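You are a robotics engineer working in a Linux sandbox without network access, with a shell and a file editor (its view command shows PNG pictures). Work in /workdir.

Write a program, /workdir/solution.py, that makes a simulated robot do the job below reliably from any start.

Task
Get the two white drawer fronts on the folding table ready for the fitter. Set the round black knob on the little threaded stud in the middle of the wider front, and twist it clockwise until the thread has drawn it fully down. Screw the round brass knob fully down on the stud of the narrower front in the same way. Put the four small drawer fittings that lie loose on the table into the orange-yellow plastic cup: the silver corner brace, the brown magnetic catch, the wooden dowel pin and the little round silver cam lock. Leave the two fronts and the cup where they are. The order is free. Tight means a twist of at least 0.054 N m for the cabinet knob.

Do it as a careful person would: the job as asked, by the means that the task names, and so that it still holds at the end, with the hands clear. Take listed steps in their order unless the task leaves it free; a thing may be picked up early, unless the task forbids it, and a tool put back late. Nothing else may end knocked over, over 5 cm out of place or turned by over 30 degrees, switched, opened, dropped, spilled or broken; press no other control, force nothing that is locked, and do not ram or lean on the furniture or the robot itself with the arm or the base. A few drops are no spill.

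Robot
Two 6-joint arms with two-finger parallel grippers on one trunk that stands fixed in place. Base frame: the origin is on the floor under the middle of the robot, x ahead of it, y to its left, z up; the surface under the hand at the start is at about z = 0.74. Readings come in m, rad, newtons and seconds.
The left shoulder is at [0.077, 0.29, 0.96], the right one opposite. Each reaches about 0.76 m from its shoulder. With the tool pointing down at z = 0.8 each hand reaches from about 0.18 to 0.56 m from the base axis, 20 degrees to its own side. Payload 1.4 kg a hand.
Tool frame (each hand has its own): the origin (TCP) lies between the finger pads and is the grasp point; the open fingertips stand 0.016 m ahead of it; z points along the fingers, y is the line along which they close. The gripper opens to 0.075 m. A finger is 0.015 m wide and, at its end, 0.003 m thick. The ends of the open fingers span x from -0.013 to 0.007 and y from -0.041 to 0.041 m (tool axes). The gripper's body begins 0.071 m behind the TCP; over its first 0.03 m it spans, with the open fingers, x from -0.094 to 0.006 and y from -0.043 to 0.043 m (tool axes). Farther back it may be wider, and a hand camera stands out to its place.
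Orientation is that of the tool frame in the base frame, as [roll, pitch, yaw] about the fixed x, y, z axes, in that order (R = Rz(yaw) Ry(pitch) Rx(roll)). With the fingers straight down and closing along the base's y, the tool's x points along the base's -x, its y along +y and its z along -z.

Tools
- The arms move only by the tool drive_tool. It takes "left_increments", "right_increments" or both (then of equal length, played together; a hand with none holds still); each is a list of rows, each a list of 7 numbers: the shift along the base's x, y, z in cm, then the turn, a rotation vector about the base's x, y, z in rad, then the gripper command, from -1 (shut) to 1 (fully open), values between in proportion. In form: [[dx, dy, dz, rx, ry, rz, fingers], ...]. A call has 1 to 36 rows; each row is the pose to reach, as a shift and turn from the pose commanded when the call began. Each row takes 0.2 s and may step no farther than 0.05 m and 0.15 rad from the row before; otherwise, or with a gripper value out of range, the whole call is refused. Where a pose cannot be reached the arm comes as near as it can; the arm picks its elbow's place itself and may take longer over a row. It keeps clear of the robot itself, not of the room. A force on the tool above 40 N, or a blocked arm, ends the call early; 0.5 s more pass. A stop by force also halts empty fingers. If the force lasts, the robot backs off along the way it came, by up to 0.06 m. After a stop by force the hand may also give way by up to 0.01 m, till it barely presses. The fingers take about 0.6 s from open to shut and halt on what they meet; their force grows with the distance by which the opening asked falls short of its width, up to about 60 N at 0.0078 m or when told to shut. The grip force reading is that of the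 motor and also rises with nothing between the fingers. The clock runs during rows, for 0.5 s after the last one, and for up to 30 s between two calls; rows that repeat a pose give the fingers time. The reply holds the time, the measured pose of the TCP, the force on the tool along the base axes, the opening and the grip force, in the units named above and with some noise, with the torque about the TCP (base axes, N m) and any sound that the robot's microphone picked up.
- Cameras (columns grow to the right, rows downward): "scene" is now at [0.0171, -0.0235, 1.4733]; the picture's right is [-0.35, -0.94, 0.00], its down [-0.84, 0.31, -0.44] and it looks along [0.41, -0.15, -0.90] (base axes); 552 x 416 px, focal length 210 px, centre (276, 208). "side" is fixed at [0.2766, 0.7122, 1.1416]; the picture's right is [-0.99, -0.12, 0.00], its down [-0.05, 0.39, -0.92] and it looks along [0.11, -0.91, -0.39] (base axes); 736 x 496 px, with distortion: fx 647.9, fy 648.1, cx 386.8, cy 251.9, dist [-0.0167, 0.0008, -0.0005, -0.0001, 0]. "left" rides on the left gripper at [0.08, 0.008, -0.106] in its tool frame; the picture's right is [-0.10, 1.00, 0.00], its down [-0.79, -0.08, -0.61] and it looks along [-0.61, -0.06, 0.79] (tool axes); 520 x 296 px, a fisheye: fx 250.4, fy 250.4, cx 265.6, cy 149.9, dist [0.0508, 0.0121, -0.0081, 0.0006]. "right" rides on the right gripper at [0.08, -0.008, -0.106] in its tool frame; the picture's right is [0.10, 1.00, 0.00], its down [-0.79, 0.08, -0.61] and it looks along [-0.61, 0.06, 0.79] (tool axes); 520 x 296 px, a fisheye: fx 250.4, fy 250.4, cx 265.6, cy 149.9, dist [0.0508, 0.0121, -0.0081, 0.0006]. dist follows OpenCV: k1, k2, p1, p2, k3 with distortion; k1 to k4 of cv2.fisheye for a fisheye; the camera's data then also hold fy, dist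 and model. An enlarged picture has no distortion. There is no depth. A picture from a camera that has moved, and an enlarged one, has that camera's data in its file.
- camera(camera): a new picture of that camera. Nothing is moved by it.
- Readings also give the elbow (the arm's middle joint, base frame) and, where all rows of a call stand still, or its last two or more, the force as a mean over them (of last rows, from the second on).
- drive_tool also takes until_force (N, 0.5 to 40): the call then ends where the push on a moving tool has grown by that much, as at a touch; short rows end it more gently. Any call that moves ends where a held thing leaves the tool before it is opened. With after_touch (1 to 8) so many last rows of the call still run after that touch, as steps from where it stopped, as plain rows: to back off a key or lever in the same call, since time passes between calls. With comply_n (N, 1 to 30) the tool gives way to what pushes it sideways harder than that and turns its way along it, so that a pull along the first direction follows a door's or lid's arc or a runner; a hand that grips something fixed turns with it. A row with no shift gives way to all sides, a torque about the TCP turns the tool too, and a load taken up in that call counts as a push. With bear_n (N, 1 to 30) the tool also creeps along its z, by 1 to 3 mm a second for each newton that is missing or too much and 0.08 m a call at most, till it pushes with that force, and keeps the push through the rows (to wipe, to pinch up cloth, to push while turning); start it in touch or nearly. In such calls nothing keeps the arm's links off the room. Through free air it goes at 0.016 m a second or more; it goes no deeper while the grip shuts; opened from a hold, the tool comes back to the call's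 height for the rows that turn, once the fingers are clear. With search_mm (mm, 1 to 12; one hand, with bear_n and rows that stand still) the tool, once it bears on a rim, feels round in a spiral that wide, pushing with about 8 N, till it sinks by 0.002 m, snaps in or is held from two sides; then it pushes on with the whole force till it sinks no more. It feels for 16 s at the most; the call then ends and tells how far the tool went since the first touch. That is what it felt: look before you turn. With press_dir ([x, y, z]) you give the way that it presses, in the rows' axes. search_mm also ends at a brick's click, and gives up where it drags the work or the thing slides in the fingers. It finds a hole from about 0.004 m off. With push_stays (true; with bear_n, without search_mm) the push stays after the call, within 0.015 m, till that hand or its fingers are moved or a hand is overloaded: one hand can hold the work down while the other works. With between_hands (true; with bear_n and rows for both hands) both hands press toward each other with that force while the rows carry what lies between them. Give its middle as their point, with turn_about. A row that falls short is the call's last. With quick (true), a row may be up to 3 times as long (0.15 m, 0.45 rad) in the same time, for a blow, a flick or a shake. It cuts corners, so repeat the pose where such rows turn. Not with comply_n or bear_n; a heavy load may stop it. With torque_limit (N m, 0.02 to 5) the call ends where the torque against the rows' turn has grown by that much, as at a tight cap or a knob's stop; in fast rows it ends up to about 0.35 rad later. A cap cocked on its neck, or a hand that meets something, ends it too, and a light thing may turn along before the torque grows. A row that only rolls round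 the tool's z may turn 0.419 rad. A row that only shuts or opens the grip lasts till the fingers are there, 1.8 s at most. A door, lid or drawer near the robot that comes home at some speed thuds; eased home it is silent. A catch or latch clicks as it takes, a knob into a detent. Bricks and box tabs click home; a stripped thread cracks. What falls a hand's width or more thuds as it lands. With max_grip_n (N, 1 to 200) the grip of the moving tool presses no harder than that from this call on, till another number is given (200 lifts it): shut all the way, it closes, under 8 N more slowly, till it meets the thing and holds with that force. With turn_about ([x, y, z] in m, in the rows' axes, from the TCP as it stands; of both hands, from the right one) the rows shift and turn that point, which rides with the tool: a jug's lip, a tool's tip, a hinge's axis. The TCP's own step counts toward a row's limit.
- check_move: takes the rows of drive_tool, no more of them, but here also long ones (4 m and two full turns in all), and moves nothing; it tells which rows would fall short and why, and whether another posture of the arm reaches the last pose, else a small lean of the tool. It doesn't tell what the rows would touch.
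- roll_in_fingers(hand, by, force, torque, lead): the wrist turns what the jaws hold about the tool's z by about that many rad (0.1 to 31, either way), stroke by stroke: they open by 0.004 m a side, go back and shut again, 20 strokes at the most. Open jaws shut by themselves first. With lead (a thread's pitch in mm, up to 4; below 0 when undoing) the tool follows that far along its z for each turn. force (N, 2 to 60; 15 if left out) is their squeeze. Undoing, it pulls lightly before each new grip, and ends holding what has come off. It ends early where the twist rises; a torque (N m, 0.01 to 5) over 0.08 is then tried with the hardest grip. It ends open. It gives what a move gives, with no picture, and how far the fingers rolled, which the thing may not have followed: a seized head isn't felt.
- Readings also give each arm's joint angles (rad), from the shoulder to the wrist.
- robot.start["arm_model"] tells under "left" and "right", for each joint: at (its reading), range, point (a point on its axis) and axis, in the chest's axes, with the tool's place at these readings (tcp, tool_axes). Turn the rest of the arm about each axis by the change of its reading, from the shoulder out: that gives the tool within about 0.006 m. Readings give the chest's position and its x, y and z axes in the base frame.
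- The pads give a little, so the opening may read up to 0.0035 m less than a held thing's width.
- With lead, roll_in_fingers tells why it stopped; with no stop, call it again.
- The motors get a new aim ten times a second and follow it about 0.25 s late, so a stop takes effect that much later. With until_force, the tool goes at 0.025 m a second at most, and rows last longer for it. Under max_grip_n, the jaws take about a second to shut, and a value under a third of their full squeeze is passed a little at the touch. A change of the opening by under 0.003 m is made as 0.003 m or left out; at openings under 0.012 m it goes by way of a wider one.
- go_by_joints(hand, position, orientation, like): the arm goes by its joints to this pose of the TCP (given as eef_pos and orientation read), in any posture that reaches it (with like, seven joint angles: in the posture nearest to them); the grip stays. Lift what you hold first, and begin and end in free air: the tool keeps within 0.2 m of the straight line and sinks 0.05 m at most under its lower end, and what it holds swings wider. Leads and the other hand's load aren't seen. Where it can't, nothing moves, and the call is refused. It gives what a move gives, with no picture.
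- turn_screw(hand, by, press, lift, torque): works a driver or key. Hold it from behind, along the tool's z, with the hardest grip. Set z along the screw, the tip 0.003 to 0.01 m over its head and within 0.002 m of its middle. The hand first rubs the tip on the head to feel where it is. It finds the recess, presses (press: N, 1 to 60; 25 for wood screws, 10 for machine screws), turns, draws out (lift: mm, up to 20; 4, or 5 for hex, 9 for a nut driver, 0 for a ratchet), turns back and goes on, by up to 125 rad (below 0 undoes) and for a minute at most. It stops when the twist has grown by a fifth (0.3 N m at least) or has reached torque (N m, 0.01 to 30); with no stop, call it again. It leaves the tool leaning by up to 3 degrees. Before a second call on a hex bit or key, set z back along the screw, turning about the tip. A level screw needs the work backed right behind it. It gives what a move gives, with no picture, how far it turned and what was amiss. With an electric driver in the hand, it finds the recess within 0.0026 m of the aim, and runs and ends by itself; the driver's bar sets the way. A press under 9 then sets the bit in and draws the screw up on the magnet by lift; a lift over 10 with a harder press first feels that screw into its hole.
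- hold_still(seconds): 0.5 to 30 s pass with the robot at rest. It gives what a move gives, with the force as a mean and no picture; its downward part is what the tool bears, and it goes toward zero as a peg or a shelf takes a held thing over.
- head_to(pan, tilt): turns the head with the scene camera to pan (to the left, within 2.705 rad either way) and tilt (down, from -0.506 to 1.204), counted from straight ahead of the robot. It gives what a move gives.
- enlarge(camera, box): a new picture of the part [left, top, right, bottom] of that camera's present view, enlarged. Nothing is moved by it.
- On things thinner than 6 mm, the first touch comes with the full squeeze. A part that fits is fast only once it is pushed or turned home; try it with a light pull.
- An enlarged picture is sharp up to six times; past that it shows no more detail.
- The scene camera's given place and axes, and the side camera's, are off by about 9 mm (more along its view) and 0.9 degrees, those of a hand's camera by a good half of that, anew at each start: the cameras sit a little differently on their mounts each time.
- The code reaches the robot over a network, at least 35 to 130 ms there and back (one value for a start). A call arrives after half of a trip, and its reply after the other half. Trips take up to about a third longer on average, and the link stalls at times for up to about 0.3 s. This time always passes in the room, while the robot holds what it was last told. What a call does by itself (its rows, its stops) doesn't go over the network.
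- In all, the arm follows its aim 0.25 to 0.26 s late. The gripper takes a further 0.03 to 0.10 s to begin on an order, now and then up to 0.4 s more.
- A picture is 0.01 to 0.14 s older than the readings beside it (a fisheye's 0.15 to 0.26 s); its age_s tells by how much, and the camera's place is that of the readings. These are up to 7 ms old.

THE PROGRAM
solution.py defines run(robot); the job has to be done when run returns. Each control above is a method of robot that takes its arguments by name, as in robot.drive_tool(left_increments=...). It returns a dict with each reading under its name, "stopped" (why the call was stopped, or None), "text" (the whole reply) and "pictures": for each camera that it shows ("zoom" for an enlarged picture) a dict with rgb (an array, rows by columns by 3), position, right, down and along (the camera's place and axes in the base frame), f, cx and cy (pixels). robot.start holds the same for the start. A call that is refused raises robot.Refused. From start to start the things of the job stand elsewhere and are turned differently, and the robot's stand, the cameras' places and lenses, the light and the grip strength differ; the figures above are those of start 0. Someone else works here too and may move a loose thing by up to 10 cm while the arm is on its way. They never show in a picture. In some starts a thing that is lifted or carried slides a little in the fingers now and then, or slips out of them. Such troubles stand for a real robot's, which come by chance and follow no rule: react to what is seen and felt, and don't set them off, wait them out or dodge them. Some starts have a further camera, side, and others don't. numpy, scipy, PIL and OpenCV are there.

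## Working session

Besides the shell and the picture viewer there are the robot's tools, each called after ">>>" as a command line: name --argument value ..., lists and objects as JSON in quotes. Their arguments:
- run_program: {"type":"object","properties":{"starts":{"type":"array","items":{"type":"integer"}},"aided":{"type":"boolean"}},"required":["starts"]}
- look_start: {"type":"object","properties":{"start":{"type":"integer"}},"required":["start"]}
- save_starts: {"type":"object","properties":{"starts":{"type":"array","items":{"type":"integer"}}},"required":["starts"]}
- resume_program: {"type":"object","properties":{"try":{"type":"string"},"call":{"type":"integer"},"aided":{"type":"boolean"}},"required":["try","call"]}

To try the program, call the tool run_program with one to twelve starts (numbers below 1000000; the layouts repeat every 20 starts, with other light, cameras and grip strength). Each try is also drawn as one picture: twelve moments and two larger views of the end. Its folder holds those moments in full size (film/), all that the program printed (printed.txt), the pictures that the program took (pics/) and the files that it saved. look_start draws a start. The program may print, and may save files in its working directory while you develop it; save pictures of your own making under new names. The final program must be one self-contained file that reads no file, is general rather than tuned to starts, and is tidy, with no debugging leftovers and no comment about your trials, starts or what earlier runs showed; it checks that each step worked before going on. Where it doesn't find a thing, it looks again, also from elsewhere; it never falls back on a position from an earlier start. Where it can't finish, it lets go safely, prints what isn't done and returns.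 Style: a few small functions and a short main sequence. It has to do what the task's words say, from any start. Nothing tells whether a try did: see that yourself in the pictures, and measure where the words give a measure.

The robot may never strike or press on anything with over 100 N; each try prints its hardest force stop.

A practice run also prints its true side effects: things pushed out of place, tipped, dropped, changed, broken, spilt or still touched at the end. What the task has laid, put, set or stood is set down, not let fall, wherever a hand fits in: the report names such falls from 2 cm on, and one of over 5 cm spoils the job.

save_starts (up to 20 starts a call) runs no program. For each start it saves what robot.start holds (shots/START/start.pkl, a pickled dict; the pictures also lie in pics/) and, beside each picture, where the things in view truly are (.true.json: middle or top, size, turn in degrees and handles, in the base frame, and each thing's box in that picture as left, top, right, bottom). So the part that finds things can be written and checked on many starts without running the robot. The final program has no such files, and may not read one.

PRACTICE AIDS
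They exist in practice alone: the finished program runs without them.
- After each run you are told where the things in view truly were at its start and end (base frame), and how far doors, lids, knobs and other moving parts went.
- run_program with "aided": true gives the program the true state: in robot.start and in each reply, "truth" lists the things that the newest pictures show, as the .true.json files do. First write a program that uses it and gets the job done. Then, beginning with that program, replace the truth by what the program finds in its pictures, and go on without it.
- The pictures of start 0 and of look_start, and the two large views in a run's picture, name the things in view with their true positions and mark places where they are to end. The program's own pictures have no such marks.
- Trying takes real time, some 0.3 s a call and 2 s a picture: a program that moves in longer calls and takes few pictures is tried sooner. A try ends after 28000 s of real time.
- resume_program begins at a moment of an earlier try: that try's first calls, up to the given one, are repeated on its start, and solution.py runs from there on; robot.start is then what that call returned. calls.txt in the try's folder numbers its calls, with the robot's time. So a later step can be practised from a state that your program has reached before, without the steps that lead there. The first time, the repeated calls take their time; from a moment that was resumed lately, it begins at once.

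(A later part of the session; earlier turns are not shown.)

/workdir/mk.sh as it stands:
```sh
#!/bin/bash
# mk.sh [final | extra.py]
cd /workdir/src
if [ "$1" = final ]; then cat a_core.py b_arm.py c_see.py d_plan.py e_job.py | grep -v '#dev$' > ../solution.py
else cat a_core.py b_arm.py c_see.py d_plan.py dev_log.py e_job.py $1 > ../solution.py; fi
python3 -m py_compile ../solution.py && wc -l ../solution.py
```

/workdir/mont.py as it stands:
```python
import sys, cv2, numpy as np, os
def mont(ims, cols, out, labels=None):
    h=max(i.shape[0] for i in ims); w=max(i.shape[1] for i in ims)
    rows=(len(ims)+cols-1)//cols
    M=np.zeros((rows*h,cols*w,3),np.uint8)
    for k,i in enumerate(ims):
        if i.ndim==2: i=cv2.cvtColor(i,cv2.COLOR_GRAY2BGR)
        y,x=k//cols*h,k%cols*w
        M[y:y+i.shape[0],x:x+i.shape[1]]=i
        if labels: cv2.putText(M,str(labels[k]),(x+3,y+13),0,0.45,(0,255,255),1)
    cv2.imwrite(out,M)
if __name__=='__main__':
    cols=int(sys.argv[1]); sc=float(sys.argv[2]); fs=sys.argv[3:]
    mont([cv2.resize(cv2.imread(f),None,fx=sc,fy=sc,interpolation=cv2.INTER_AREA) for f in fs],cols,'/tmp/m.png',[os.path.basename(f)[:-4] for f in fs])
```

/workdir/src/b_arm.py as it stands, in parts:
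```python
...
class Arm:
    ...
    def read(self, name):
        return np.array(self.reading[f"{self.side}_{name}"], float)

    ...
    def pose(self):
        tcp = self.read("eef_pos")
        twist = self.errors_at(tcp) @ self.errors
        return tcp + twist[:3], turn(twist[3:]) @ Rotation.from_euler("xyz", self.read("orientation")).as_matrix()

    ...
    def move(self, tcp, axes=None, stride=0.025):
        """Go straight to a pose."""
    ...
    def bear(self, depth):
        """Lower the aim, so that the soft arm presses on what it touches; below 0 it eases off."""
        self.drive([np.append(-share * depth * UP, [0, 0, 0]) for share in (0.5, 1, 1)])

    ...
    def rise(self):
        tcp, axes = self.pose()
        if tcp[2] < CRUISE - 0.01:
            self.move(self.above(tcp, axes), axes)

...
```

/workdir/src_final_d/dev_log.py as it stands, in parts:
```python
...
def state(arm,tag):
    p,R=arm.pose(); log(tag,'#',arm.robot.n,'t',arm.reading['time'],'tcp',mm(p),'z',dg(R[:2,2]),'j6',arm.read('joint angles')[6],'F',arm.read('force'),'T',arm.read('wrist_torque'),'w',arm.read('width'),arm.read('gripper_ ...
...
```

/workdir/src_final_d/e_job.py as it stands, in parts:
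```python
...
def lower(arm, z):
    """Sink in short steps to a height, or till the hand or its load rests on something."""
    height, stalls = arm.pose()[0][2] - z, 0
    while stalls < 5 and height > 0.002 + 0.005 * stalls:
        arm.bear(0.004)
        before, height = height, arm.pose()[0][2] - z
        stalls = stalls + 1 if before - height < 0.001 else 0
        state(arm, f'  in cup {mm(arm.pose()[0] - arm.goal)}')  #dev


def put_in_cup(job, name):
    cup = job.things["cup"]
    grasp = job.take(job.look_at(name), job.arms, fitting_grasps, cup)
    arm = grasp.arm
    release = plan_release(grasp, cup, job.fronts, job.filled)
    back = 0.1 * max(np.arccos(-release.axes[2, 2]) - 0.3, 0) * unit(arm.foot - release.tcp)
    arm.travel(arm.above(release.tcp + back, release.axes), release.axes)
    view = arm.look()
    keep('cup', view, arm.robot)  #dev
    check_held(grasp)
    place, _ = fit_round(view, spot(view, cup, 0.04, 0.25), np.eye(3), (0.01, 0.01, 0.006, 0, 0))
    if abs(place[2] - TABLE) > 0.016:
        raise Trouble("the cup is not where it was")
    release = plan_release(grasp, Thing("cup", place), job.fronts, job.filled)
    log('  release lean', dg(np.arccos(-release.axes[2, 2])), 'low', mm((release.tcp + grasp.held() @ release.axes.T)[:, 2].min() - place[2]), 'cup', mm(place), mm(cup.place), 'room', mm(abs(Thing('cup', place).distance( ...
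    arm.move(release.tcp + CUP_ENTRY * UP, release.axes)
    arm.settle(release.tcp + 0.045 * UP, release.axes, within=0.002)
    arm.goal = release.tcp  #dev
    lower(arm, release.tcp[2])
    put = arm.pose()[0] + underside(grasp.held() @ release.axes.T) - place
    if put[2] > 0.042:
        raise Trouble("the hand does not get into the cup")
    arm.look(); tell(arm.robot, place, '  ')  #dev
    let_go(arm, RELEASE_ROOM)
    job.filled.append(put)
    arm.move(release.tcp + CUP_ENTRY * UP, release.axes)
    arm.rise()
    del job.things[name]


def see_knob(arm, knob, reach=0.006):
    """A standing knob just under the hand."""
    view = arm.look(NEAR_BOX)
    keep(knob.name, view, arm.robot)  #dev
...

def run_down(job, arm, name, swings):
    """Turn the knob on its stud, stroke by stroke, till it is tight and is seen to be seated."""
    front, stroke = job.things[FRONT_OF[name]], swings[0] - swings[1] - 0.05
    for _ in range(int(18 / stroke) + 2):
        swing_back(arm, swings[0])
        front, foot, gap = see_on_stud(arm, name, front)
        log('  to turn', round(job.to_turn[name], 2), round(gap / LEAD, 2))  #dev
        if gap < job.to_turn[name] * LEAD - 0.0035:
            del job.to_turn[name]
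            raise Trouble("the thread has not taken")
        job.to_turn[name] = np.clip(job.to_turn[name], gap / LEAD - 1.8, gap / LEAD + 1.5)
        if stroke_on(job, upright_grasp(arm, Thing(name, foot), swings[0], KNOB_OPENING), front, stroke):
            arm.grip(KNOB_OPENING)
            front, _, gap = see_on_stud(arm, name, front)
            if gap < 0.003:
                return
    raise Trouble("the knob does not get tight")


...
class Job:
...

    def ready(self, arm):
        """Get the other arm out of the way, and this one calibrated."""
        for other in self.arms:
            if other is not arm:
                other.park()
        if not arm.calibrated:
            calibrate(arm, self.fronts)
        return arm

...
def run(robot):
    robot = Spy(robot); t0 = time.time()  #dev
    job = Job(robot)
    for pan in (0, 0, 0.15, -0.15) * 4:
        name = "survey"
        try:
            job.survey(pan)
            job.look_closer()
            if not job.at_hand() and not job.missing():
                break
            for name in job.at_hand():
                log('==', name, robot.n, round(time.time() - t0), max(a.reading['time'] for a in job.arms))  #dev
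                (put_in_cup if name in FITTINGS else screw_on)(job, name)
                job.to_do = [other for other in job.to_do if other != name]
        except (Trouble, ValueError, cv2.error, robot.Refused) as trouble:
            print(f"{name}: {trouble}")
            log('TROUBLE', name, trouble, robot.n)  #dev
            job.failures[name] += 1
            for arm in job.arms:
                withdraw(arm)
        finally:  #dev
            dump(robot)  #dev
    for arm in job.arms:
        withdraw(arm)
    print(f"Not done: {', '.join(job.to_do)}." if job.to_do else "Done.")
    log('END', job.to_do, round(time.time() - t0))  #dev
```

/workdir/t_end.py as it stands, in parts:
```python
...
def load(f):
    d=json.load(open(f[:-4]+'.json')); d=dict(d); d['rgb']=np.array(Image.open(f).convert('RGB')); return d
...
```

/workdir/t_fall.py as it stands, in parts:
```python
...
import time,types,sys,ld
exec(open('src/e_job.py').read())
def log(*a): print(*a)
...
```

```bash
cd /workdir && head -24 runs/051_start589/printed.txt | cut -c1-400; ls runs/051_start589 runs/051_start589/pics | tail -20; python3 - <<'EOF'
import pickle,glob
f=sorted(glob.glob('/workdir/shots/*/start.pkl'))[0]
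s=pickle.load(open(f,'rb')); print(s['arm_model']['right'])
EOF
```

```text
time: 381.8
left_eef_pos: [0.2369, 0.4903, 0.9764]
left_orientation: [3.115, 0.052, -3.093]
left_force: [0.9, 1.3, 0.9]
left_wrist_torque: [0.02, 0.0, 0.01]
left_width: 0.0238
left_gripper_force: 0.1
left_joint angles: [-0.724, 0.026, 0.0, 1.806, 1.251, 1.557, -0.675]
left_elbow: [0.08, 0.3181, 1.2238]
right_eef_pos: [0.5375, -0.0125, 0.8127]
right_orientation: [3.016, 0.3, -2.96]
right_force: [-3.8, -0.5, -1.4]
right_wrist_torque: [0.0, -0.01, 0.02]
right_width: 0.0256
right_gripper_force: 0.1
right_joint angles: [0.51, 1.225, 0.0, 0.571, 1.023, 1.548, 0.314]
right_elbow: [0.2939, -0.1689, 1.0501]
right joints allow a turn about the tool's z of: [1.745, -2.443]
chest position: [-0.0001, 0.0002, 0.96]
chest axes: [[1.0, 0.0, 0.0], [0.0, 1.0, 0.0], [0.0, 0.0, 1.0]]
head pan, tilt: [0.0, 1.051]
{'stopped': None, 'time': 381.8, 'right_eef_pos': [0.5375, -0.0125, 0.8127], 'right_orientation': [3.016, 0.3, -2.96], 'right_force': [-3.8, -0.5, -1.4], 'right_wrist_torque': [0.0, -0.01, 0.02], 'right_width': 0.0256, 'right_gripper_force': 0.1, 'right_joint angles': [0.51, 1.225, 0.0, 0.571, 1.023, 1.548, 0.314], 'right_elbow': [0.2939, -0.1689, 1.0501], "right joints allow a turn about the tool
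time: 383.4
left_eef_pos: [0.2368, 0.4903, 0.9764]
runs/051_start589:
calls.txt
film
film.png
pics
printed.txt
solution.py

runs/051_start589/pics:
235_right.json
235_right.png
236_scene.json
236_scene.png
237_zoom.json
237_zoom.png
{'at': [0.46618, 0.13701, 0.0, 1.62839, 1.36607, 1.57516, 0.46321], 'range': [[-2.58309, 3.01942], [-1.53589, 2.05949], [0.0, 0.0], [0.03491, 3.05433], [-1.53589, 1.53589], [0.03491, 3.10669], [-2.05949, 2.05949]], 'point': [[0.06, -0.3, -0.0409], [0.0779, -0.291, 0.0], [0.0779, -0.291, 0.0], [0.1101, -0.2748, 0.2615], [0.3352, -0.1615, 0.273], [0.3712, -0.1435, 0.1994], [0.3363, -0.1612, 0.1637]], 'axis': [[0.0, 0.0, 1.0], [-0.4494, 0.8933, 0.0], [0.0, 0.0, 0.0], [-0.4494, 0.8933, 0.0], [-0.4494, 0.8933, 0.0], [-0.8933, -0.4494, -0.0102], [0.0111, 0.0006, -0.9999]], 'slides': [False, False, False, False, False, False, False], 'tcp': [0.2937, -0.1612, 0.0322], 'tool_axes': [[-0.9999, -0.0028, -0.0111], [-0.0028, 1.0, 0.0006], [0.0111, 0.0006, -0.9999]]}
```

```bash
cd /workdir && python3 mont.py 2 1 runs/051_start589/pics/235_right.png runs/051_start589/pics/237_zoom.png runs/050_start589/pics/208_zoom.png runs/051_start589/pics/236_scene.png
cat > solution.py <<'EOF'
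import numpy as np
def show(r):
    print(r["time"], r["stopped"], *[r["right_" + k] for k in ("eef_pos", "orientation", "joint angles", "force")])
def run(robot):
    s = robot.start
    show(s)
    g = float(2 * s["right_width"] / 0.075 - 1)
    print(robot.check_move(right_increments=[[0, 0, 7 * k / 7, 0, 0, 0, g] for k in range(1, 8)])["text"])
    for k in range(7):
        show(robot.drive_tool(right_increments=[[0, 0, 1, 0, 0, 0, g]] * 2))
EOF
```

```text
(no output)
```

View /tmp/m.png

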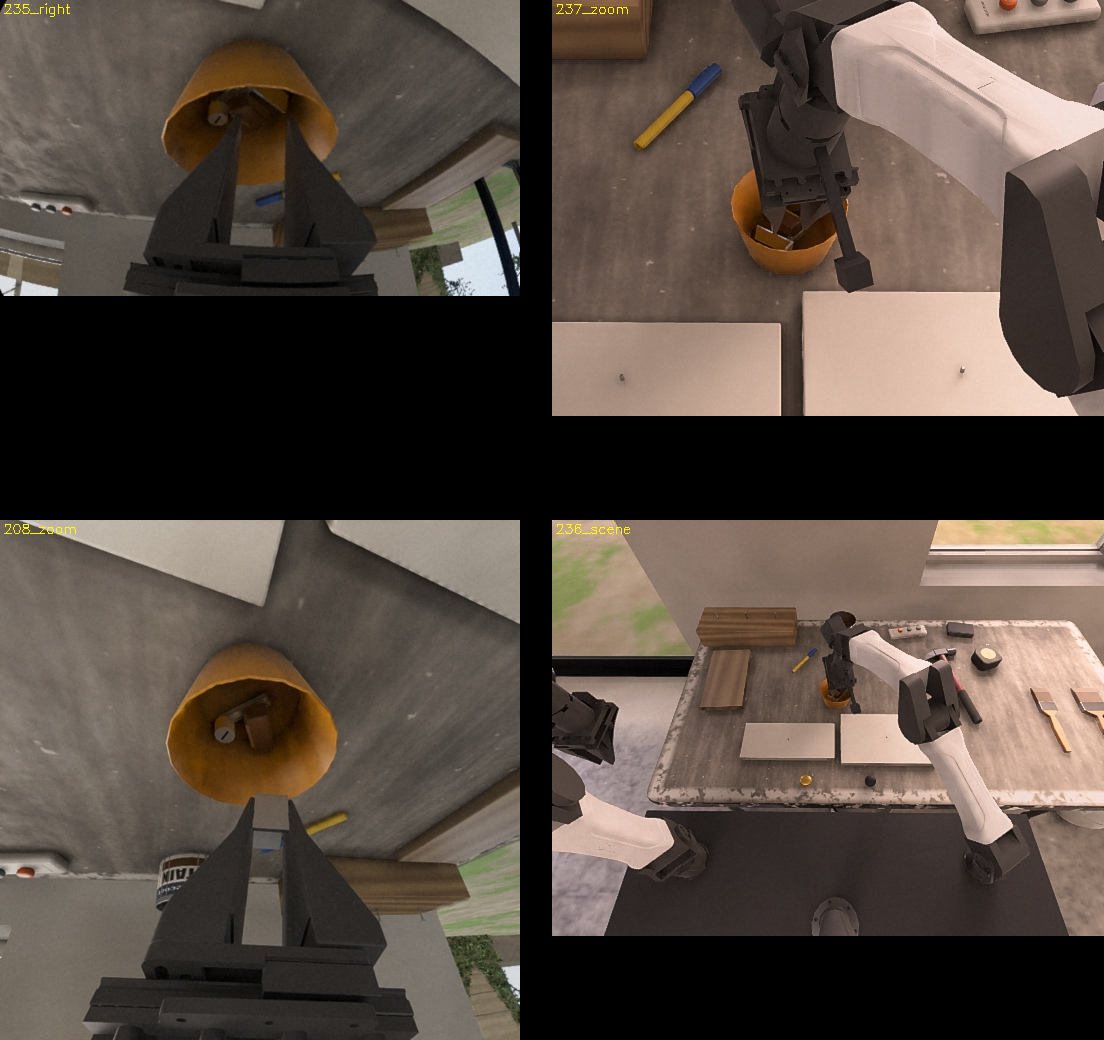

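>>> resume_program --try "050_start589" --call 198

```text
start 589: the program ran to its end; ended at 387 s after 8 calls; force stops 0; side effects: none; picture: runs/052_start589/film.png
truly, at the start (base frame, m): deep drawer front middle [0.41, -0.16, 0.749], turned 90.0 degrees; small drawer front middle [0.4, 0.14, 0.749], turned 90.0 degrees; corner brace middle [0.54, -0.2, 0.746], turned 0.0 degrees; parts cup middle [0.56, -0.01, 0.77], turned 0.0 degrees; magnetic catch middle [0.54, -0.13, 0.746], turned 0.0 degrees; dowel pin middle [0.53, 0.11, 0.745], turned 0.0 degrees; cam lock middle [0.53, 0.18, 0.746], turned 0.0 degrees; cabinet knob middle [0.27, -0.1, 0.754], turned 0.0 degrees; cabinet knob middle [0.27, 0.08, 0.754], turned 0.0 degrees
truly, at the end (base frame, m): deep drawer front middle [0.41, -0.16, 0.749], turned 90.0 degrees; small drawer front middle [0.4, 0.14, 0.749], turned 90.0 degrees; corner brace middle [0.553, 0.009, 0.754], turned 57.0 degrees; parts cup middle [0.564, -0.007, 0.77], turned -1.0 degrees; magnetic catch middle [0.578, 0.001, 0.756], turned 37.0 degrees; dowel pin middle [0.57, -0.014, 0.748], turned -44.0 degrees; cam lock middle [0.582, -0.026, 0.759], turned -21.0 degrees; marker middle [0.741, 0.111, 0.746], turned -35.0 degrees; cabinet knob middle [0.27, 0.08, 0.754], turned 0.0 degrees; cabinet knob middle [0.27, -0.1, 0.754], turned 0.0 degrees; open stain tin middle [0.88, -0.03, 0.777], turned -70.0 degrees; oak tread sample middle [0.65, 0.38, 0.75], turned 3.0 degrees; heat pump remote power button middle [0.884, -0.258, 0.765], slid to -0.0 (shut 0.0, open 0.003); claw hammer middle [0.62, -0.416, 0.754], turned 12.0 degrees
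truly, parts that move: heat pump remote power button slides from 0 (shut) to 3 (open) mm: -0 at the start, -0 to -0 on the way, -0 at the end
379.8 None [0.5528, -0.0017, 0.7812] [2.973, 0.396, -2.974] [0.511, 1.192, 0.0, 0.782, 0.74, 1.539, 0.316] [-2.7, -0.2, 2.9]
every row is in reach
380.9 None [0.5497, -0.0036, 0.7819] [2.977, 0.382, -2.971] [0.511, 1.192, 0.0, 0.775, 0.761, 1.539, 0.316] [-1.6, -1.4, 0.9]
382.0 None [0.5471, -0.0053, 0.785] [2.985, 0.365, -2.969] [0.511, 1.194, 0.0, 0.757, 0.796, 1.539, 0.316] [-3.3, -1.3, 0.2]
383.0 None [0.546, -0.0059, 0.7907] [2.988, 0.356, -2.967] [0.511, 1.196, 0.0, 0.728, 0.833, 1.539, 0.316] [-1.3, -0.7, -0.9]
384.0 None [0.5446, -0.007, 0.7948] [2.989, 0.347, -2.967] [0.511, 1.194, 0.0, 0.712, 0.859, 1.539, 0.316] [2.0, 1.6, -2.2]
385.1 None [0.5452, -0.0064, 0.8064] [2.988, 0.353, -2.967] [0.511, 1.183, 0.0, 0.688, 0.888, 1.539, 0.316] [6.7, 4.2, -0.9]
386.1 None [0.5453, -0.0066, 0.8153] [2.99, 0.349, -2.967] [0.511, 1.185, 0.0, 0.649, 0.929, 1.539, 0.314] [-2.2, -0.9, -1.3]
387.1 None [0.5445, -0.0067, 0.8245] [2.99, 0.348, -2.967] [0.511, 1.182, 0.0, 0.62, 0.963, 1.539, 0.314] [0.0, 0.4, -2.6]
```

```bash
cd /workdir && python3 - <<'EOF'
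p='src/e_job.py'; s=open(p).read()
def sub(a,b):
    global s
    assert s.count(a)==1,(a,s.count(a)); s=s.replace(a,b)
sub('''    """Sink in short steps to a height, or till the hand or its load rests on something."""
    height, stalls = arm.pose()[0][2] - z, 0
''','''    """Sink in short steps to a height, or till the hand or its load rests on something.

    Gives how far the aim has run ahead of the hand."""
    height, stalls, ahead = arm.pose()[0][2] - z, 0, 0.0
''')
sub('''        stalls = stalls + 1 if before - height < 0.001 else 0
        state(arm, f'  in cup {mm(arm.pose()[0] - arm.goal)}')  #dev
''','''        stalls = stalls + 1 if before - height < 0.001 else 0
        ahead += 0.004 - (before - height)
        state(arm, f'  in cup {mm(arm.pose()[0] - arm.goal)} ahead {mm(ahead)}')  #dev
    return ahead
''')
sub("    lower(arm, release.tcp[2])\n","    ahead = lower(arm, release.tcp[2])\n")
sub('''    job.filled.append(put)
    arm.move(release.tcp + CUP_ENTRY * UP, release.axes)
    arm.rise()
    del job.things[name]
''','''    job.filled.append(put)
    job.tick_off(name)
    del job.things[name]
    arm.bear(-ahead)
    state(arm, '  eased')  #dev
    arm.move(release.tcp + CUP_ENTRY * UP, release.axes)
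    log('  out', mm(arm.pose()[0] - release.tcp - CUP_ENTRY * UP))  #dev
    arm.rise()
''')
sub('''    run_down(job, arm, name, swings)
    arm.rise()
''','''    run_down(job, arm, name, swings)
    job.tick_off(name)
    arm.rise()
''')
sub('''                job.to_do = [other for other in job.to_do if other != name]
''','')
sub('''    def ready(self, arm):
''','''    def tick_off(self, name):
        self.to_do = [other for other in self.to_do if other != name]

    def ready(self, arm):
''')
open(p,'w').write(s)
EOF
grep -n "in cup" runs/04*/dev.txt 2>/dev/null | wc -l; ls -d runs/*/dev.txt | tail -30
```

```text
22
runs/026_start316/dev.txt
runs/026_start319/dev.txt
runs/026_start336/dev.txt
runs/026_start339/dev.txt
runs/030_start430/dev.txt
runs/031_start430/dev.txt
runs/032_start430/dev.txt
runs/033_start430/dev.txt
runs/034_start200/dev.txt
runs/034_start201/dev.txt
runs/034_start204/dev.txt
runs/034_start211/dev.txt
runs/034_start212/dev.txt
runs/034_start213/dev.txt
runs/034_start214/dev.txt
runs/034_start215/dev.txt
runs/035_start156/dev.txt
runs/035_start176/dev.txt
runs/035_start413/dev.txt
runs/035_start430/dev.txt
runs/035_start432/dev.txt
runs/035_start451/dev.txt
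runs/036_start451/dev.txt
runs/037_start413/dev.txt
runs/040_start512/dev.txt
runs/041_start512/dev.txt
runs/042_start512/dev.txt
runs/043_start512/dev.txt
runs/048_start552/dev.txt
runs/049_start552/dev.txt
```

```bash
cd /workdir && ./mk.sh
```

```text
1548 ../solution.py
```

>>> run_program --starts '[589,584,591,581,552,451]'

```text
start 589: the program ran to its end; ended at 846 s after 439 calls; force stops 0; side effects: none; picture: runs/053_start589/film.png
truly, at the start (base frame, m): deep drawer front middle [0.41, -0.16, 0.749], turned 90.0 degrees; small drawer front middle [0.4, 0.14, 0.749], turned 90.0 degrees; corner brace middle [0.54, -0.2, 0.746], turned 0.0 degrees; parts cup middle [0.56, -0.01, 0.77], turned 0.0 degrees; magnetic catch middle [0.54, -0.13, 0.746], turned 0.0 degrees; dowel pin middle [0.53, 0.11, 0.745], turned 0.0 degrees; cam lock middle [0.53, 0.18, 0.746], turned 0.0 degrees; cabinet knob middle [0.27, -0.1, 0.754], turned 0.0 degrees; cabinet knob middle [0.27, 0.08, 0.754], turned 0.0 degrees
truly, at the end (base frame, m): deep drawer front middle [0.408, -0.157, 0.749], turned 87.0 degrees; small drawer front middle [0.408, 0.145, 0.749], turned 86.0 degrees; corner brace middle [0.575, 0.005, 0.767], turned 28.0 degrees; parts cup middle [0.56, -0.01, 0.77], turned 0.0 degrees; magnetic catch middle [0.568, 0.004, 0.755], turned 26.0 degrees; dowel pin middle [0.568, -0.021, 0.75], turned -16.0 degrees; cam lock middle [0.575, -0.035, 0.751], turned -16.0 degrees; cabinet knob middle [0.408, -0.157, 0.774], turned 78.0 degrees; sash brush middle [0.491, -0.7, 0.748], turned 0.0 degrees; cabinet knob middle [0.408, 0.145, 0.774], turned 119.0 degrees; claw hammer middle [0.62, -0.416, 0.754], turned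 12.0 degrees
truly, parts that move: heat pump remote power button slides from 0 (shut) to 3 (open) mm: -0 at the start, -0 to -0 on the way, -0 at the end; left nail slides from 0 (shut) to 26 (open) mm: 0 at the start, 0 to 0 on the way, 0 at the end
Done.

start 584: the program ran to its end; ended at 816 s after 430 calls; force stops 0; side effects: none; picture: runs/053_start584/film.png
truly, at the start (base frame, m): deep drawer front middle [0.46, -0.26, 0.749], turned 90.0 degrees; small drawer front middle [0.45, 0.04, 0.749], turned 90.0 degrees; corner brace middle [0.59, -0.3, 0.746], turned 0.0 degrees; parts cup middle [0.61, -0.11, 0.77], turned 0.0 degrees; magnetic catch middle [0.59, -0.23, 0.746], turned 0.0 degrees; dowel pin middle [0.58, 0.01, 0.745], turned 0.0 degrees; cam lock middle [0.58, 0.08, 0.746], turned 0.0 degrees; cabinet knob middle [0.32, -0.2, 0.754], turned 0.0 degrees; cabinet knob middle [0.32, -0.02, 0.754], turned 0.0 degrees
truly, at the end (base frame, m): deep drawer front middle [0.459, -0.259, 0.749], turned 88.0 degrees; small drawer front middle [0.448, 0.044, 0.749], turned 88.0 degrees; corner brace middle [0.62, -0.104, 0.763], turned 21.0 degrees; parts cup middle [0.61, -0.111, 0.77], turned 0.0 degrees; magnetic catch middle [0.608, -0.097, 0.75], turned -1.0 degrees; dowel pin middle [0.616, -0.116, 0.749], turned 6.0 degrees; cam lock middle [0.628, -0.135, 0.75], turned 27.0 degrees; cabinet knob middle [0.459, -0.259, 0.774], turned 85.0 degrees
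truly, parts that move: middle nail slides from 0 (shut) to 26 (open) mm: 0 at the start, 0 to 0 on the way, 0 at the end; heat pump remote power button slides from 0 (shut) to 3 (open) mm: -0 at the start, -0 to -0 on the way, -0 at the end; heat pump remote warmer button slides from 0 (shut) to 3 (open) mm: -0 at the start, -0 to -0 on the way, -0 at the end; heat pump remote cooler button slides from 0 (shut) to 3 (open) mm: -0 at the start, -0 to -0 on the way, -0 at the end; left nail slides from 0 (shut) to 26 (open) mm: 0 at the start, 0 to 0 on the way, 0 at the end
Done.

start 591: the program ran to its end; ended at 1055 s after 591 calls; force stops 0; side effects: corner brace was let fall 3 cm into its place; picture: runs/053_start591/film.png
truly, at the start (base frame, m): deep drawer front middle [0.51, -0.11, 0.749], turned 90.0 degrees; small drawer front middle [0.5, 0.19, 0.749], turned 90.0 degrees; corner brace middle [0.64, -0.15, 0.746], turned 0.0 degrees; parts cup middle [0.66, 0.04, 0.77], turned 0.0 degrees; magnetic catch middle [0.64, -0.08, 0.746], turned 0.0 degrees; dowel pin middle [0.63, 0.16, 0.745], turned 0.0 degrees; cam lock middle [0.63, 0.23, 0.746], turned 0.0 degrees; cabinet knob middle [0.37, 0.13, 0.754], turned 0.0 degrees; cabinet knob middle [0.37, -0.05, 0.754], turned 0.0 degrees
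truly, at the end (base frame, m): deep drawer front middle [0.505, -0.11, 0.749], turned 86.0 degrees; small drawer front middle [0.499, 0.199, 0.749], turned 88.0 degrees; corner brace middle [0.674, 0.043, 0.75], turned 38.0 degrees; parts cup middle [0.66, 0.04, 0.77], turned 0.0 degrees; magnetic catch middle [0.658, 0.064, 0.752], turned 6.0 degrees; dowel pin middle [0.657, 0.013, 0.749], turned -5.0 degrees; cam lock middle [0.688, 0.029, 0.751], turned 0.0 degrees; cabinet knob middle [0.499, 0.199, 0.774], turned 115.0 degrees
truly, parts that move: heat pump remote power button slides from 0 (shut) to 3 (open) mm: -0 at the start, -0 to -0 on the way, -0 at the end; heat pump remote warmer button slides from 0 (shut) to 3 (open) mm: -0 at the start, -0 to -0 on the way, -0 at the end; heat pump remote cooler button slides from 0 (shut) to 3 (open) mm: -0 at the start, -0 to -0 on the way, -0 at the end
Done.

start 581: the program ran to its end; ended at 818 s after 438 calls; force stops 0; side effects: none; picture: runs/053_start581/film.png
truly, at the start (base frame, m): deep drawer front middle [0.46, -0.11, 0.749], turned 90.0 degrees; small drawer front middle [0.45, 0.19, 0.749], turned 90.0 degrees; corner brace middle [0.59, -0.15, 0.746], turned 0.0 degrees; parts cup middle [0.61, 0.04, 0.77], turned 0.0 degrees; magnetic catch middle [0.59, -0.08, 0.746], turned 0.0 degrees; dowel pin middle [0.58, 0.16, 0.745], turned 0.0 degrees; cam lock middle [0.58, 0.23, 0.746], turned 0.0 degrees; cabinet knob middle [0.32, 0.13, 0.754], turned 0.0 degrees; cabinet knob middle [0.32, -0.05, 0.754], turned 0.0 degrees; sash brush middle [0.541, -0.65, 0.748], turned 0.0 degrees
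truly, at the end (base frame, m): deep drawer front middle [0.461, -0.106, 0.749], turned 87.0 degrees; small drawer front middle [0.457, 0.194, 0.749], turned 87.0 degrees; corner brace middle [0.622, 0.045, 0.754], turned 34.0 degrees; parts cup middle [0.61, 0.04, 0.77], turned 0.0 degrees; magnetic catch middle [0.609, 0.056, 0.752], turned 37.0 degrees; dowel pin middle [0.618, 0.014, 0.749], turned 18.0 degrees; cam lock middle [0.64, 0.035, 0.751], turned 101.0 degrees; cabinet knob middle [0.457, 0.194, 0.774], turned 117.0 degrees; sash brush middle [0.541, -0.65, 0.748], turned 0.0 degrees
truly, parts that move: left nail slides from 0 (shut) to 26 (open) mm: 0 at the start, 0 to 0 on the way, 0 at the end; heat pump remote power button slides from 0 (shut) to 3 (open) mm: -0 at the start, -0 to -0 on the way, -0 at the end; heat pump remote warmer button slides from 0 (shut) to 3 (open) mm: -0 at the start, -0 to -0 on the way, -0 at the end
Done.

start 552: the program ran to its end; ended at 933 s after 496 calls; force stops 0; side effects: none; picture: runs/053_start552/film.png
truly, at the start (base frame, m): deep drawer front middle [0.51, -0.11, 0.749], turned 90.0 degrees; small drawer front middle [0.5, 0.19, 0.749], turned 90.0 degrees; corner brace middle [0.64, -0.15, 0.746], turned 0.0 degrees; parts cup middle [0.66, 0.04, 0.77], turned 0.0 degrees; magnetic catch middle [0.64, -0.08, 0.746], turned 0.0 degrees; dowel pin middle [0.63, 0.16, 0.745], turned 0.0 degrees; cam lock middle [0.63, 0.23, 0.746], turned 0.0 degrees; cabinet knob middle [0.37, -0.05, 0.754], turned 0.0 degrees; cabinet knob middle [0.37, 0.13, 0.754], turned 0.0 degrees
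truly, at the end (base frame, m): deep drawer front middle [0.506, -0.107, 0.749], turned 88.0 degrees; small drawer front middle [0.501, 0.203, 0.749], turned 87.0 degrees; corner brace middle [0.677, 0.05, 0.763], turned 34.0 degrees; parts cup middle [0.661, 0.04, 0.77], turned 0.0 degrees; magnetic catch middle [0.672, 0.049, 0.75], turned 45.0 degrees; dowel pin middle [0.646, 0.018, 0.748], turned -31.0 degrees; cam lock middle [0.673, 0.022, 0.75], turned 6.0 degrees; cabinet knob middle [0.501, 0.203, 0.774], turned 115.0 degrees
truly, parts that move: middle nail slides from 0 (shut) to 26 (open) mm: 0 at the start, 0 to 0 on the way, 0 at the end; left nail slides from 0 (shut) to 26 (open) mm: 0 at the start, 0 to 0 on the way, 0 at the end; heat pump remote power button slides from 0 (shut) to 3 (open) mm: -0 at the start, -0 to -0 on the way, -0 at the end; heat pump remote warmer button slides from 0 (shut) to 3 (open) mm: -0 at the start, -0 to -0 on the way, -0 at the end
dowel: the dowel is not where it was
Done.

start 451: the program ran to its end; ended at 1799 s after 1036 calls; force stops 0; side effects: magnetic catch was let fall 3 cm into its place; picture: runs/053_start451/film.png
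truly, at the start (base frame, m): deep drawer front middle [0.51, -0.11, 0.749], turned 90.0 degrees; small drawer front middle [0.5, 0.19, 0.749], turned 90.0 degrees; corner brace middle [0.64, -0.15, 0.746], turned 0.0 degrees; parts cup middle [0.66, 0.04, 0.77], turned 0.0 degrees; magnetic catch middle [0.64, -0.08, 0.746], turned 0.0 degrees; dowel pin middle [0.63, 0.16, 0.745], turned 0.0 degrees; cam lock middle [0.63, 0.23, 0.746], turned 0.0 degrees; cabinet knob middle [0.37, 0.13, 0.754], turned 0.0 degrees; cabinet knob middle [0.37, -0.05, 0.754], turned 0.0 degrees
truly, at the end (base frame, m): deep drawer front middle [0.496, -0.113, 0.749], turned 87.0 degrees; small drawer front middle [0.496, 0.191, 0.749], turned 88.0 degrees; corner brace middle [0.678, 0.048, 0.758], turned 85.0 degrees; parts cup middle [0.66, 0.04, 0.77], turned 0.0 degrees; magnetic catch middle [0.647, 0.036, 0.75], turned 13.0 degrees; dowel pin middle [0.668, 0.024, 0.748], turned 1.0 degrees; cam lock middle [0.691, 0.043, 0.751], turned 7.0 degrees; cabinet knob middle [0.496, 0.191, 0.774], turned -82.0 degrees
truly, parts that move: middle nail slides from 0 (shut) to 26 (open) mm: 0 at the start, 0 to 0 on the way, 0 at the end; heat pump remote power button slides from 0 (shut) to 3 (open) mm: -0 at the start, -0 to -0 on the way, -0 at the end; heat pump remote warmer button slides from 0 (shut) to 3 (open) mm: -0 at the start, -0 to -0 on the way, -0 at the end; heat pump remote cooler button slides from 0 (shut) to 3 (open) mm: -0 at the start, -0 to -0 on the way, -0 at the end
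black knob: it is not in the fingers
black knob: stopped in row 7 (right hand): the held thing left the tool; the commanded pose is now the measured one
black knob: the hand has touched nothing
black knob: out of reach
Done.
```

```bash
cd /workdir && for d in runs/053_start*; do echo $d; grep -B2 -A1 "eased" $d/dev.txt | grep -E "in cup|out" | sed -E 's/ #.*//' | paste - - ; done; grep -n -E "TROUBLE|^==|grasp|landing|look |found" runs/053_start451/dev.txt | cut -c1-260
```

```text
runs/053_start451
  in cup [ 0.5 -0.4  0.6] ahead 2.0	  out [-0.8  0.8 -7.3]
  in cup [-0.7  1.8 -1.1] ahead 1.7	  out [ 0.4 -0.1 -2.3]
  in cup [-0.5 -0.7 -1.5] ahead -1.0	  out [-0.5 -0.3 -9.8]
  in cup [0.7 1.1 1.6] ahead 4.2	  out [ 0.7 -0.4 -2.7]
runs/053_start552
  in cup [ 0.7 -0.2  0.9] ahead 0.4	  out [-0.3  0.7 -5.1]
  in cup [2.3 0.1 1.9] ahead 1.7	  out [-1.1 -1.2 -4.6]
  in cup [-1.9 -1.4 -1. ] ahead 5.7	  out [1.6 0.5 5. ]
  in cup [-1.4 -0.3 -0.8] ahead 5.6	  out [0.  0.8 1.2]
runs/053_start581
  in cup [ 2.7 -1.  -1.3] ahead 1.4	  out [-0.1  0.4 -3.5]
  in cup [1.  0.6 0.4] ahead 2.3	  out [ 0.7  0.1 -2.5]
  in cup [-0.7 -1.9  1.3] ahead -4.2	  out [ 1.1  0.7 -4.1]
  in cup [ 0.1 -0.8  5.2] ahead 2.4	  out [-0.8 -0.3 -4. ]
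runs/053_start584
  in cup [-0.1 -1.5 -1.1] ahead 0.4	  out [-0.   0.7 -6. ]
  in cup [-0.6  0.6 -3.7] ahead -0.1	  out [-0.2 -0.1 -5.9]
  in cup [-0.  -0.8 -0.3] ahead -0.8	  out [-0.8  0.8 -6.2]
  in cup [0.6 0.9 0.1] ahead 3.3	  out [ 0.  -0.  -3.5]
runs/053_start589
  in cup [ 0.4 -0.7  0.5] ahead 2.7	  out [ 0.  -0.2 -6.5]
  in cup [ 3.9 -2.4  2.9] ahead 9.5	  out [2.2 1.2 2.7]
  in cup [3.3 2.1 3. ] ahead 5.8	  out [-2.2 -2.5 -7.5]
  in cup [ 5.2  1.9 10.3] ahead 9.0	  out [1.8 0.3 0.2]
runs/053_start591
  in cup [-1.5  0.8  0.7] ahead 0.9	  out [ 1.7  0.7 -5.6]
  in cup [ 0.9 -0.4 -1.9] ahead 1.2	  out [-0.1 -0.9 -2.3]
  in cup [-1.2 -1.2  1.4] ahead -1.7	  out [ 0.4  0.5 -7.1]
  in cup [-1.1 -1.5 -2.3] ahead -2.4	  out [-1.6  0.6 -8.5]
2:  found cup [(0.76, 666, 43, 740, 0, '*'), (0.76, 664, 43, 740, 0), (0.19, 337, 151, 740, 0)]
3:  found dowel [(0.93, 634, 163, 740, 3, '*'), (0.44, 631, 377, 740, 91), (0.29, 775, 368, 740, 0), (0.28, 763, 368, 740, 8)]
4:  found cam lock [(0.75, 632, 233, 740, 6, '*'), (0.37, 654, -146, 740, 0), (0.31, 304, 158, 740, 114), (0.31, 295, 352, 740, 84)]
5:  found catch [(0.71, 647, -77, 740, 1, '*'), (0.64, 658, -78, 740, 2), (0.53, 630, 160, 740, 2), (0.52, 628, 166, 740, 3)]
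6:  found brace [(0.72, 648, -147, 740, 0, '*'), (0.38, 302, 415, 740, 266), (0.34, 255, 288, 740, 238), (0.32, 309, -48, 740, 274)]
7:  found black knob [(0.82, 376, -50, 740, 0, '*'), (0.26, 296, -275, 740, 0), (0.26, 296, -275, 740, 0), (0.25, 294, -116, 740, 0)]
8:  found brass knob [(0.76, 374, 130, 740, 0, '*')]
9:== dowel 8 104 5.5
23:  grasp left [627.7 162.9 756.9] z [28.6  1.4] y [-2.8 57.2  0. ] 35.5 tilt 0.0 
51:== cam lock 68 240 134.8
52:  grasp left [627.  233.9 757. ] z [24.1 -2.8] y [ 6.6 56.9  0. ] 41.0 tilt 0.0 
80:== catch 108 339 199.1
94:  grasp right [640.7 -80.6 761. ] z [32.7 10. ] y [-1.2 56.1 11.4] 42.0 tilt 0.0 
122:== brace 171 476 303.0
123:  grasp right [ 630.4 -149.9  761.3] z [28.6  9.9] y [ 0.  56.2 11.4] 42.0 tilt 0.0 
150:== black knob 207 560 357.9
151:  grasp right [376.3 -50.3 770. ] z [0. 0.] y [-35.5  45.    0. ] 60.0 tilt 0.0 
167:TROUBLE black knob it is not in the fingers 236
169:  found cup [(0.76, 665, 43, 740, 0, '*'), (0.76, 664, 43, 740, 0), (0.19, 335, 153, 740, 0)]
170:  found dowel [(0.39, 688, 362, 740, 8), (0.38, 687, 363, 740, 9), (0.37, 686, 363, 740, 6)]
171:  found cam lock [(0.42, 493, -138, 759, 22), (0.41, 493, -138, 759, 24), (0.29, 304, 158, 740, 114), (0.28, 305, 444, 740, 96)]
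172:  found catch [(0.36, 633, 360, 740, 165), (0.34, 622, 381, 740, 90), (0.3, 735, -361, 740, 28), (0.15, 618, 428, 740, 100)]
173:  found brace [(0.25, 301, 415, 740, 266), (0.21, 308, -48, 740, 274), (0.21, 304, 230, 740, 266), (0.19, 255, 288, 740, 239)]
174:  found black knob [(0.83, 484, -136, 759, 255, 't68', '*'), (0.83, 484, -136, 759, 256, 't68'), (0.76, 483, -136, 759, 0, 't180'), (0.75, 483, -136, 759, 0, 't180')]
175:  found brass knob [(0.75, 373, 130, 740, 0, '*')]
176:== black knob 246 704 418.3
189:  look black knob [(0.45, 468, -145, 759, 0, 0), (0.65, 479, -138, 759, 299, 68), (0.64, 478, -139, 759, 291, 102), (0.74, 485, -137, 759, 0, 180)]
191:  grasp right [ 484.7 -143.5  776.9] z [ 0.  27.5] y [57.3 -0.   0. ] 58.0 tilt 180.0 
202:  landing [ 485.3 -214.3  759.3] 102.0 z [ 17.7 -39.7]
209:  look black knob [(0.28, 475, -209, 759, 0, 0), (0.43, 493, -211, 759, 251, 68), (0.65, 492, -209, 759, 13, 102), (0.27, 483, -219, 759, 0, 180)]
211:  grasp right [ 493.7 -216.3  775. ] z [0. 0.] y [-55.7 -13.4   0. ] 58.0 tilt 102.0 
221:TROUBLE black knob stopped in row 7 (right hand): the held thing left the tool; the commanded pose is now the measured one 316
223:  found cup [(0.83, 664, 45, 740, 0, '*'), (0.82, 664, 45, 740, 0)]
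224:  found dowel [(0.27, 626, 428, 740, 102), (0.26, 680, -2, 740, 146), (0.24, 659, 365, 740, -12), (0.24, 659, 363, 740, -8)]
225:  found cam lock [(0.32, 306, -25, 740, -6), (0.29, 308, -196, 740, 96), (0.28, 304, 161, 740, 120), (0.27, 287, 340, 740, 120)]
226:  found catch [(0.35, 622, 377, 740, 90), (0.3, 731, -359, 740, 11), (0.26, 640, 359, 740, 167), (0.24, 666, 2, 740, 134)]
227:  found brace [(0.24, 309, -45, 740, 85), (0.21, 304, 239, 740, 267), (0.19, 302, 404, 740, 275), (0.17, 313, -360, 740, 87)]
228:  found black knob [(0.63, 490, -200, 759, 18, 't68', '*'), (0.62, 490, -199, 759, 15, 't68'), (0.46, 482, -197, 759, 0), (0.45, 482, -198, 759, 0)]
229:  found brass knob [(0.75, 373, 131, 740, 0, '*')]
230:== brass knob 325 943 582.7
243:  grasp left [373.4 131.1 770. ] z [0. 0.] y [27.2 50.4  0. ] 60.0 tilt 0.0 
475:== black knob 619 1600 1018.2
488:  look black knob [(0.5, 479, -204, 759, 0, 0), (0.72, 490, -202, 759, 16, 68), (0.55, 484, -202, 759, 44, 102), (0.3, 471, -198, 759, 0, 180)]
490:  grasp right [ 491.7 -209.   776.6] z [-4.8 16.2] y [54.9 16.3  0. ] 58.0 tilt 68.0 
501:  landing [ 485.5 -214.2  759.2] 0.0 z [43.5  8.8]
507:  look black knob [(0.75, 489, -214, 759, 0, 0), (0.56, 499, -210, 759, 306, 68), (0.56, 486, -215, 759, 104, 102), (0.22, 503, -210, 759, 0, 180)]
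509:  grasp right [ 488.9 -214.3  789. ] z [0. 0.] y [-11.2  56.2   0. ] 60.0 tilt 0.0 
539:TROUBLE black knob the hand has touched nothing 720
542:  found cup [(0.81, 663, 44, 740, 0, '*'), (0.81, 662, 43, 740, 0)]
543:  found dowel [(0.32, 722, 364, 740, 8), (0.3, 719, 363, 740, 10), (0.29, 678, -2, 740, 147), (0.25, 656, 360, 740, -3)]
544:  found cam lock [(0.43, 446, -219, 759, 190), (0.29, 308, -197, 740, 102), (0.29, 308, -197, 740, 102), (0.28, 305, -28, 740, 130)]
545:  found catch [(0.36, 620, 373, 740, 100), (0.35, 620, 372, 740, 99), (0.24, 668, -1, 740, 139), (0.24, 668, -1, 740, 138)]
546:  found brace [(0.27, 300, 414, 740, 266), (0.24, 304, 114, 740, 267), (0.24, 307, -49, 740, 275), (0.23, 302, 229, 740, 267)]
547:  found black knob [(0.83, 437, -215, 759, 0, 't180', '*'), (0.83, 437, -214, 759, 245, 't68'), (0.7, 428, -210, 759, 0), (0.5, 433, -212, 759, 238, 't102')]
548:  found brass knob [(0.83, 497, 192, 759, 0, '*'), (0.83, 497, 192, 759, 0)]
549:== black knob 731 1918 1202.9
562:  look black knob [(0.48, 429, -218, 759, 0, 0), (0.63, 440, -214, 759, 292, 68), (0.61, 432, -217, 759, 282, 102), (0.73, 437, -216, 759, 0, 180)]
564:  grasp right [ 436.9 -209.6  776.9] z [ -0.  -27.5] y [-57.3   0.    0. ] 58.0 tilt 180.0 
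575:  landing [ 473.1 -220.5  759.1] 102.0 z [ 17.4 -39.9]
581:  look black knob [(0.37, 464, -219, 759, 0, 0), (0.47, 475, -217, 759, 5, 68), (0.69, 471, -217, 759, 25, 102), (0.25, 465, -227, 759, 0, 180)]
583:  grasp right [ 474.5 -223.8  775. ] z [0. 0.] y [51.7 24.7  0. ] 58.0 tilt 102.0 
594:  landing [ 472.8 -218.1  759.3] 68.0 z [ 13.  -29.3]
600:  look black knob [(0.47, 461, -219, 759, 0, 0), (0.68, 471, -216, 759, 24, 68), (0.45, 465, -216, 759, 51, 102), (0.34, 455, -213, 759, 0, 180)]
602:  grasp right [ 474.7 -223.4  775.9] z [-11.2  25.1] y [-52.3 -23.3   0. ] 58.0 tilt 68.0 
606:TROUBLE black knob out of reach 827
608:  found cup [(0.77, 666, 44, 740, 0, '*'), (0.76, 665, 44, 740, 0)]
609:  found dowel [(0.25, 682, -2, 740, 147), (0.18, 752, 367, 740, 10), (0.18, 752, 367, 740, 10), (0.17, 751, 367, 740, 10)]
610:  found cam lock [(0.29, 310, -196, 740, 90), (0.28, 307, -26, 740, 152), (0.28, 296, 352, 740, 92), (0.28, 309, -197, 740, 112)]
611:  found catch [(0.4, 623, 374, 740, 99), (0.34, 732, -359, 740, 13), (0.31, 636, 359, 740, 164), (0.25, 669, 0, 740, 135)]
612:  found brace [(0.25, 302, 414, 740, 86), (0.24, 309, -47, 740, 274), (0.21, 310, -47, 740, 274), (0.2, 306, 115, 740, 266)]
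613:  found black knob [(np.float64(0.47), 474, -214, 759, 24, 't68', '*'), (np.float64(0.46), 474, -214, 759, 24, 't68'), (np.float64(0.36), 473, -216, 759, 264, 't102'), (np.float64(0.35), 473, -215, 759, 264, 't102')]
614:  found brass knob [(0.83, 500, 192, 759, 0, '*'), (0.82, 500, 193, 759, 0)]
615:== black knob 837 2190 1414.3
628:  look black knob [(0.43, 464, -219, 759, 0, 0), (0.68, 475, -216, 759, 22, 68), (0.46, 468, -215, 759, 51, 102), (0.32, 458, -212, 759, 0, 180)]
630:  grasp right [ 477.9 -223.4  776.7] z [-12.4  29.9] y [52.9 21.9  0. ] 58.0 tilt 68.0 
641:  landing [ 474.9 -217.7  759.1] 0.0 z [31.1  6.2]
647:  look black knob [(0.78, 477, -218, 759, 0, 0), (0.57, 490, -214, 759, 297, 68), (0.56, 474, -219, 759, 102, 102), (0.24, 491, -214, 759, 0, 180)]
649:  grasp right [ 477.4 -218.1  789. ] z [0. 0.] y [ 6.1 57.   0. ] 60.0 tilt 0.0 
757:  found cup [(0.77, 665, 44, 740, 0, '*'), (0.77, 666, 44, 740, 0)]
758:  found dowel [(0.18, 624, 419, 740, 100), (0.14, 748, 367, 740, -2)]
759:  found cam lock [(0.36, 495, -109, 759, 54), (0.34, 495, -110, 759, 96), (0.32, 295, 353, 740, 90), (0.32, 307, -27, 740, 176)]
760:  found catch [(0.29, 733, -362, 740, 6), (0.22, 669, -1, 740, 136), (0.22, 669, 0, 740, 140), (0.18, 620, 410, 740, 101)]
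761:  found brace [(0.25, 302, 414, 740, 266), (0.23, 310, -47, 740, 263), (0.21, 310, -46, 740, 264), (0.18, 255, 289, 740, 238)]
762:  found black knob [(0.89, 504, -112, 759, 0, '*'), (0.89, 504, -112, 759, 0), (0.29, 297, -274, 740, 0), (0.28, 297, -274, 740, 0)]
763:  found brass knob [(0.82, 500, 192, 759, 0, '*'), (0.82, 499, 192, 759, 0)]
```

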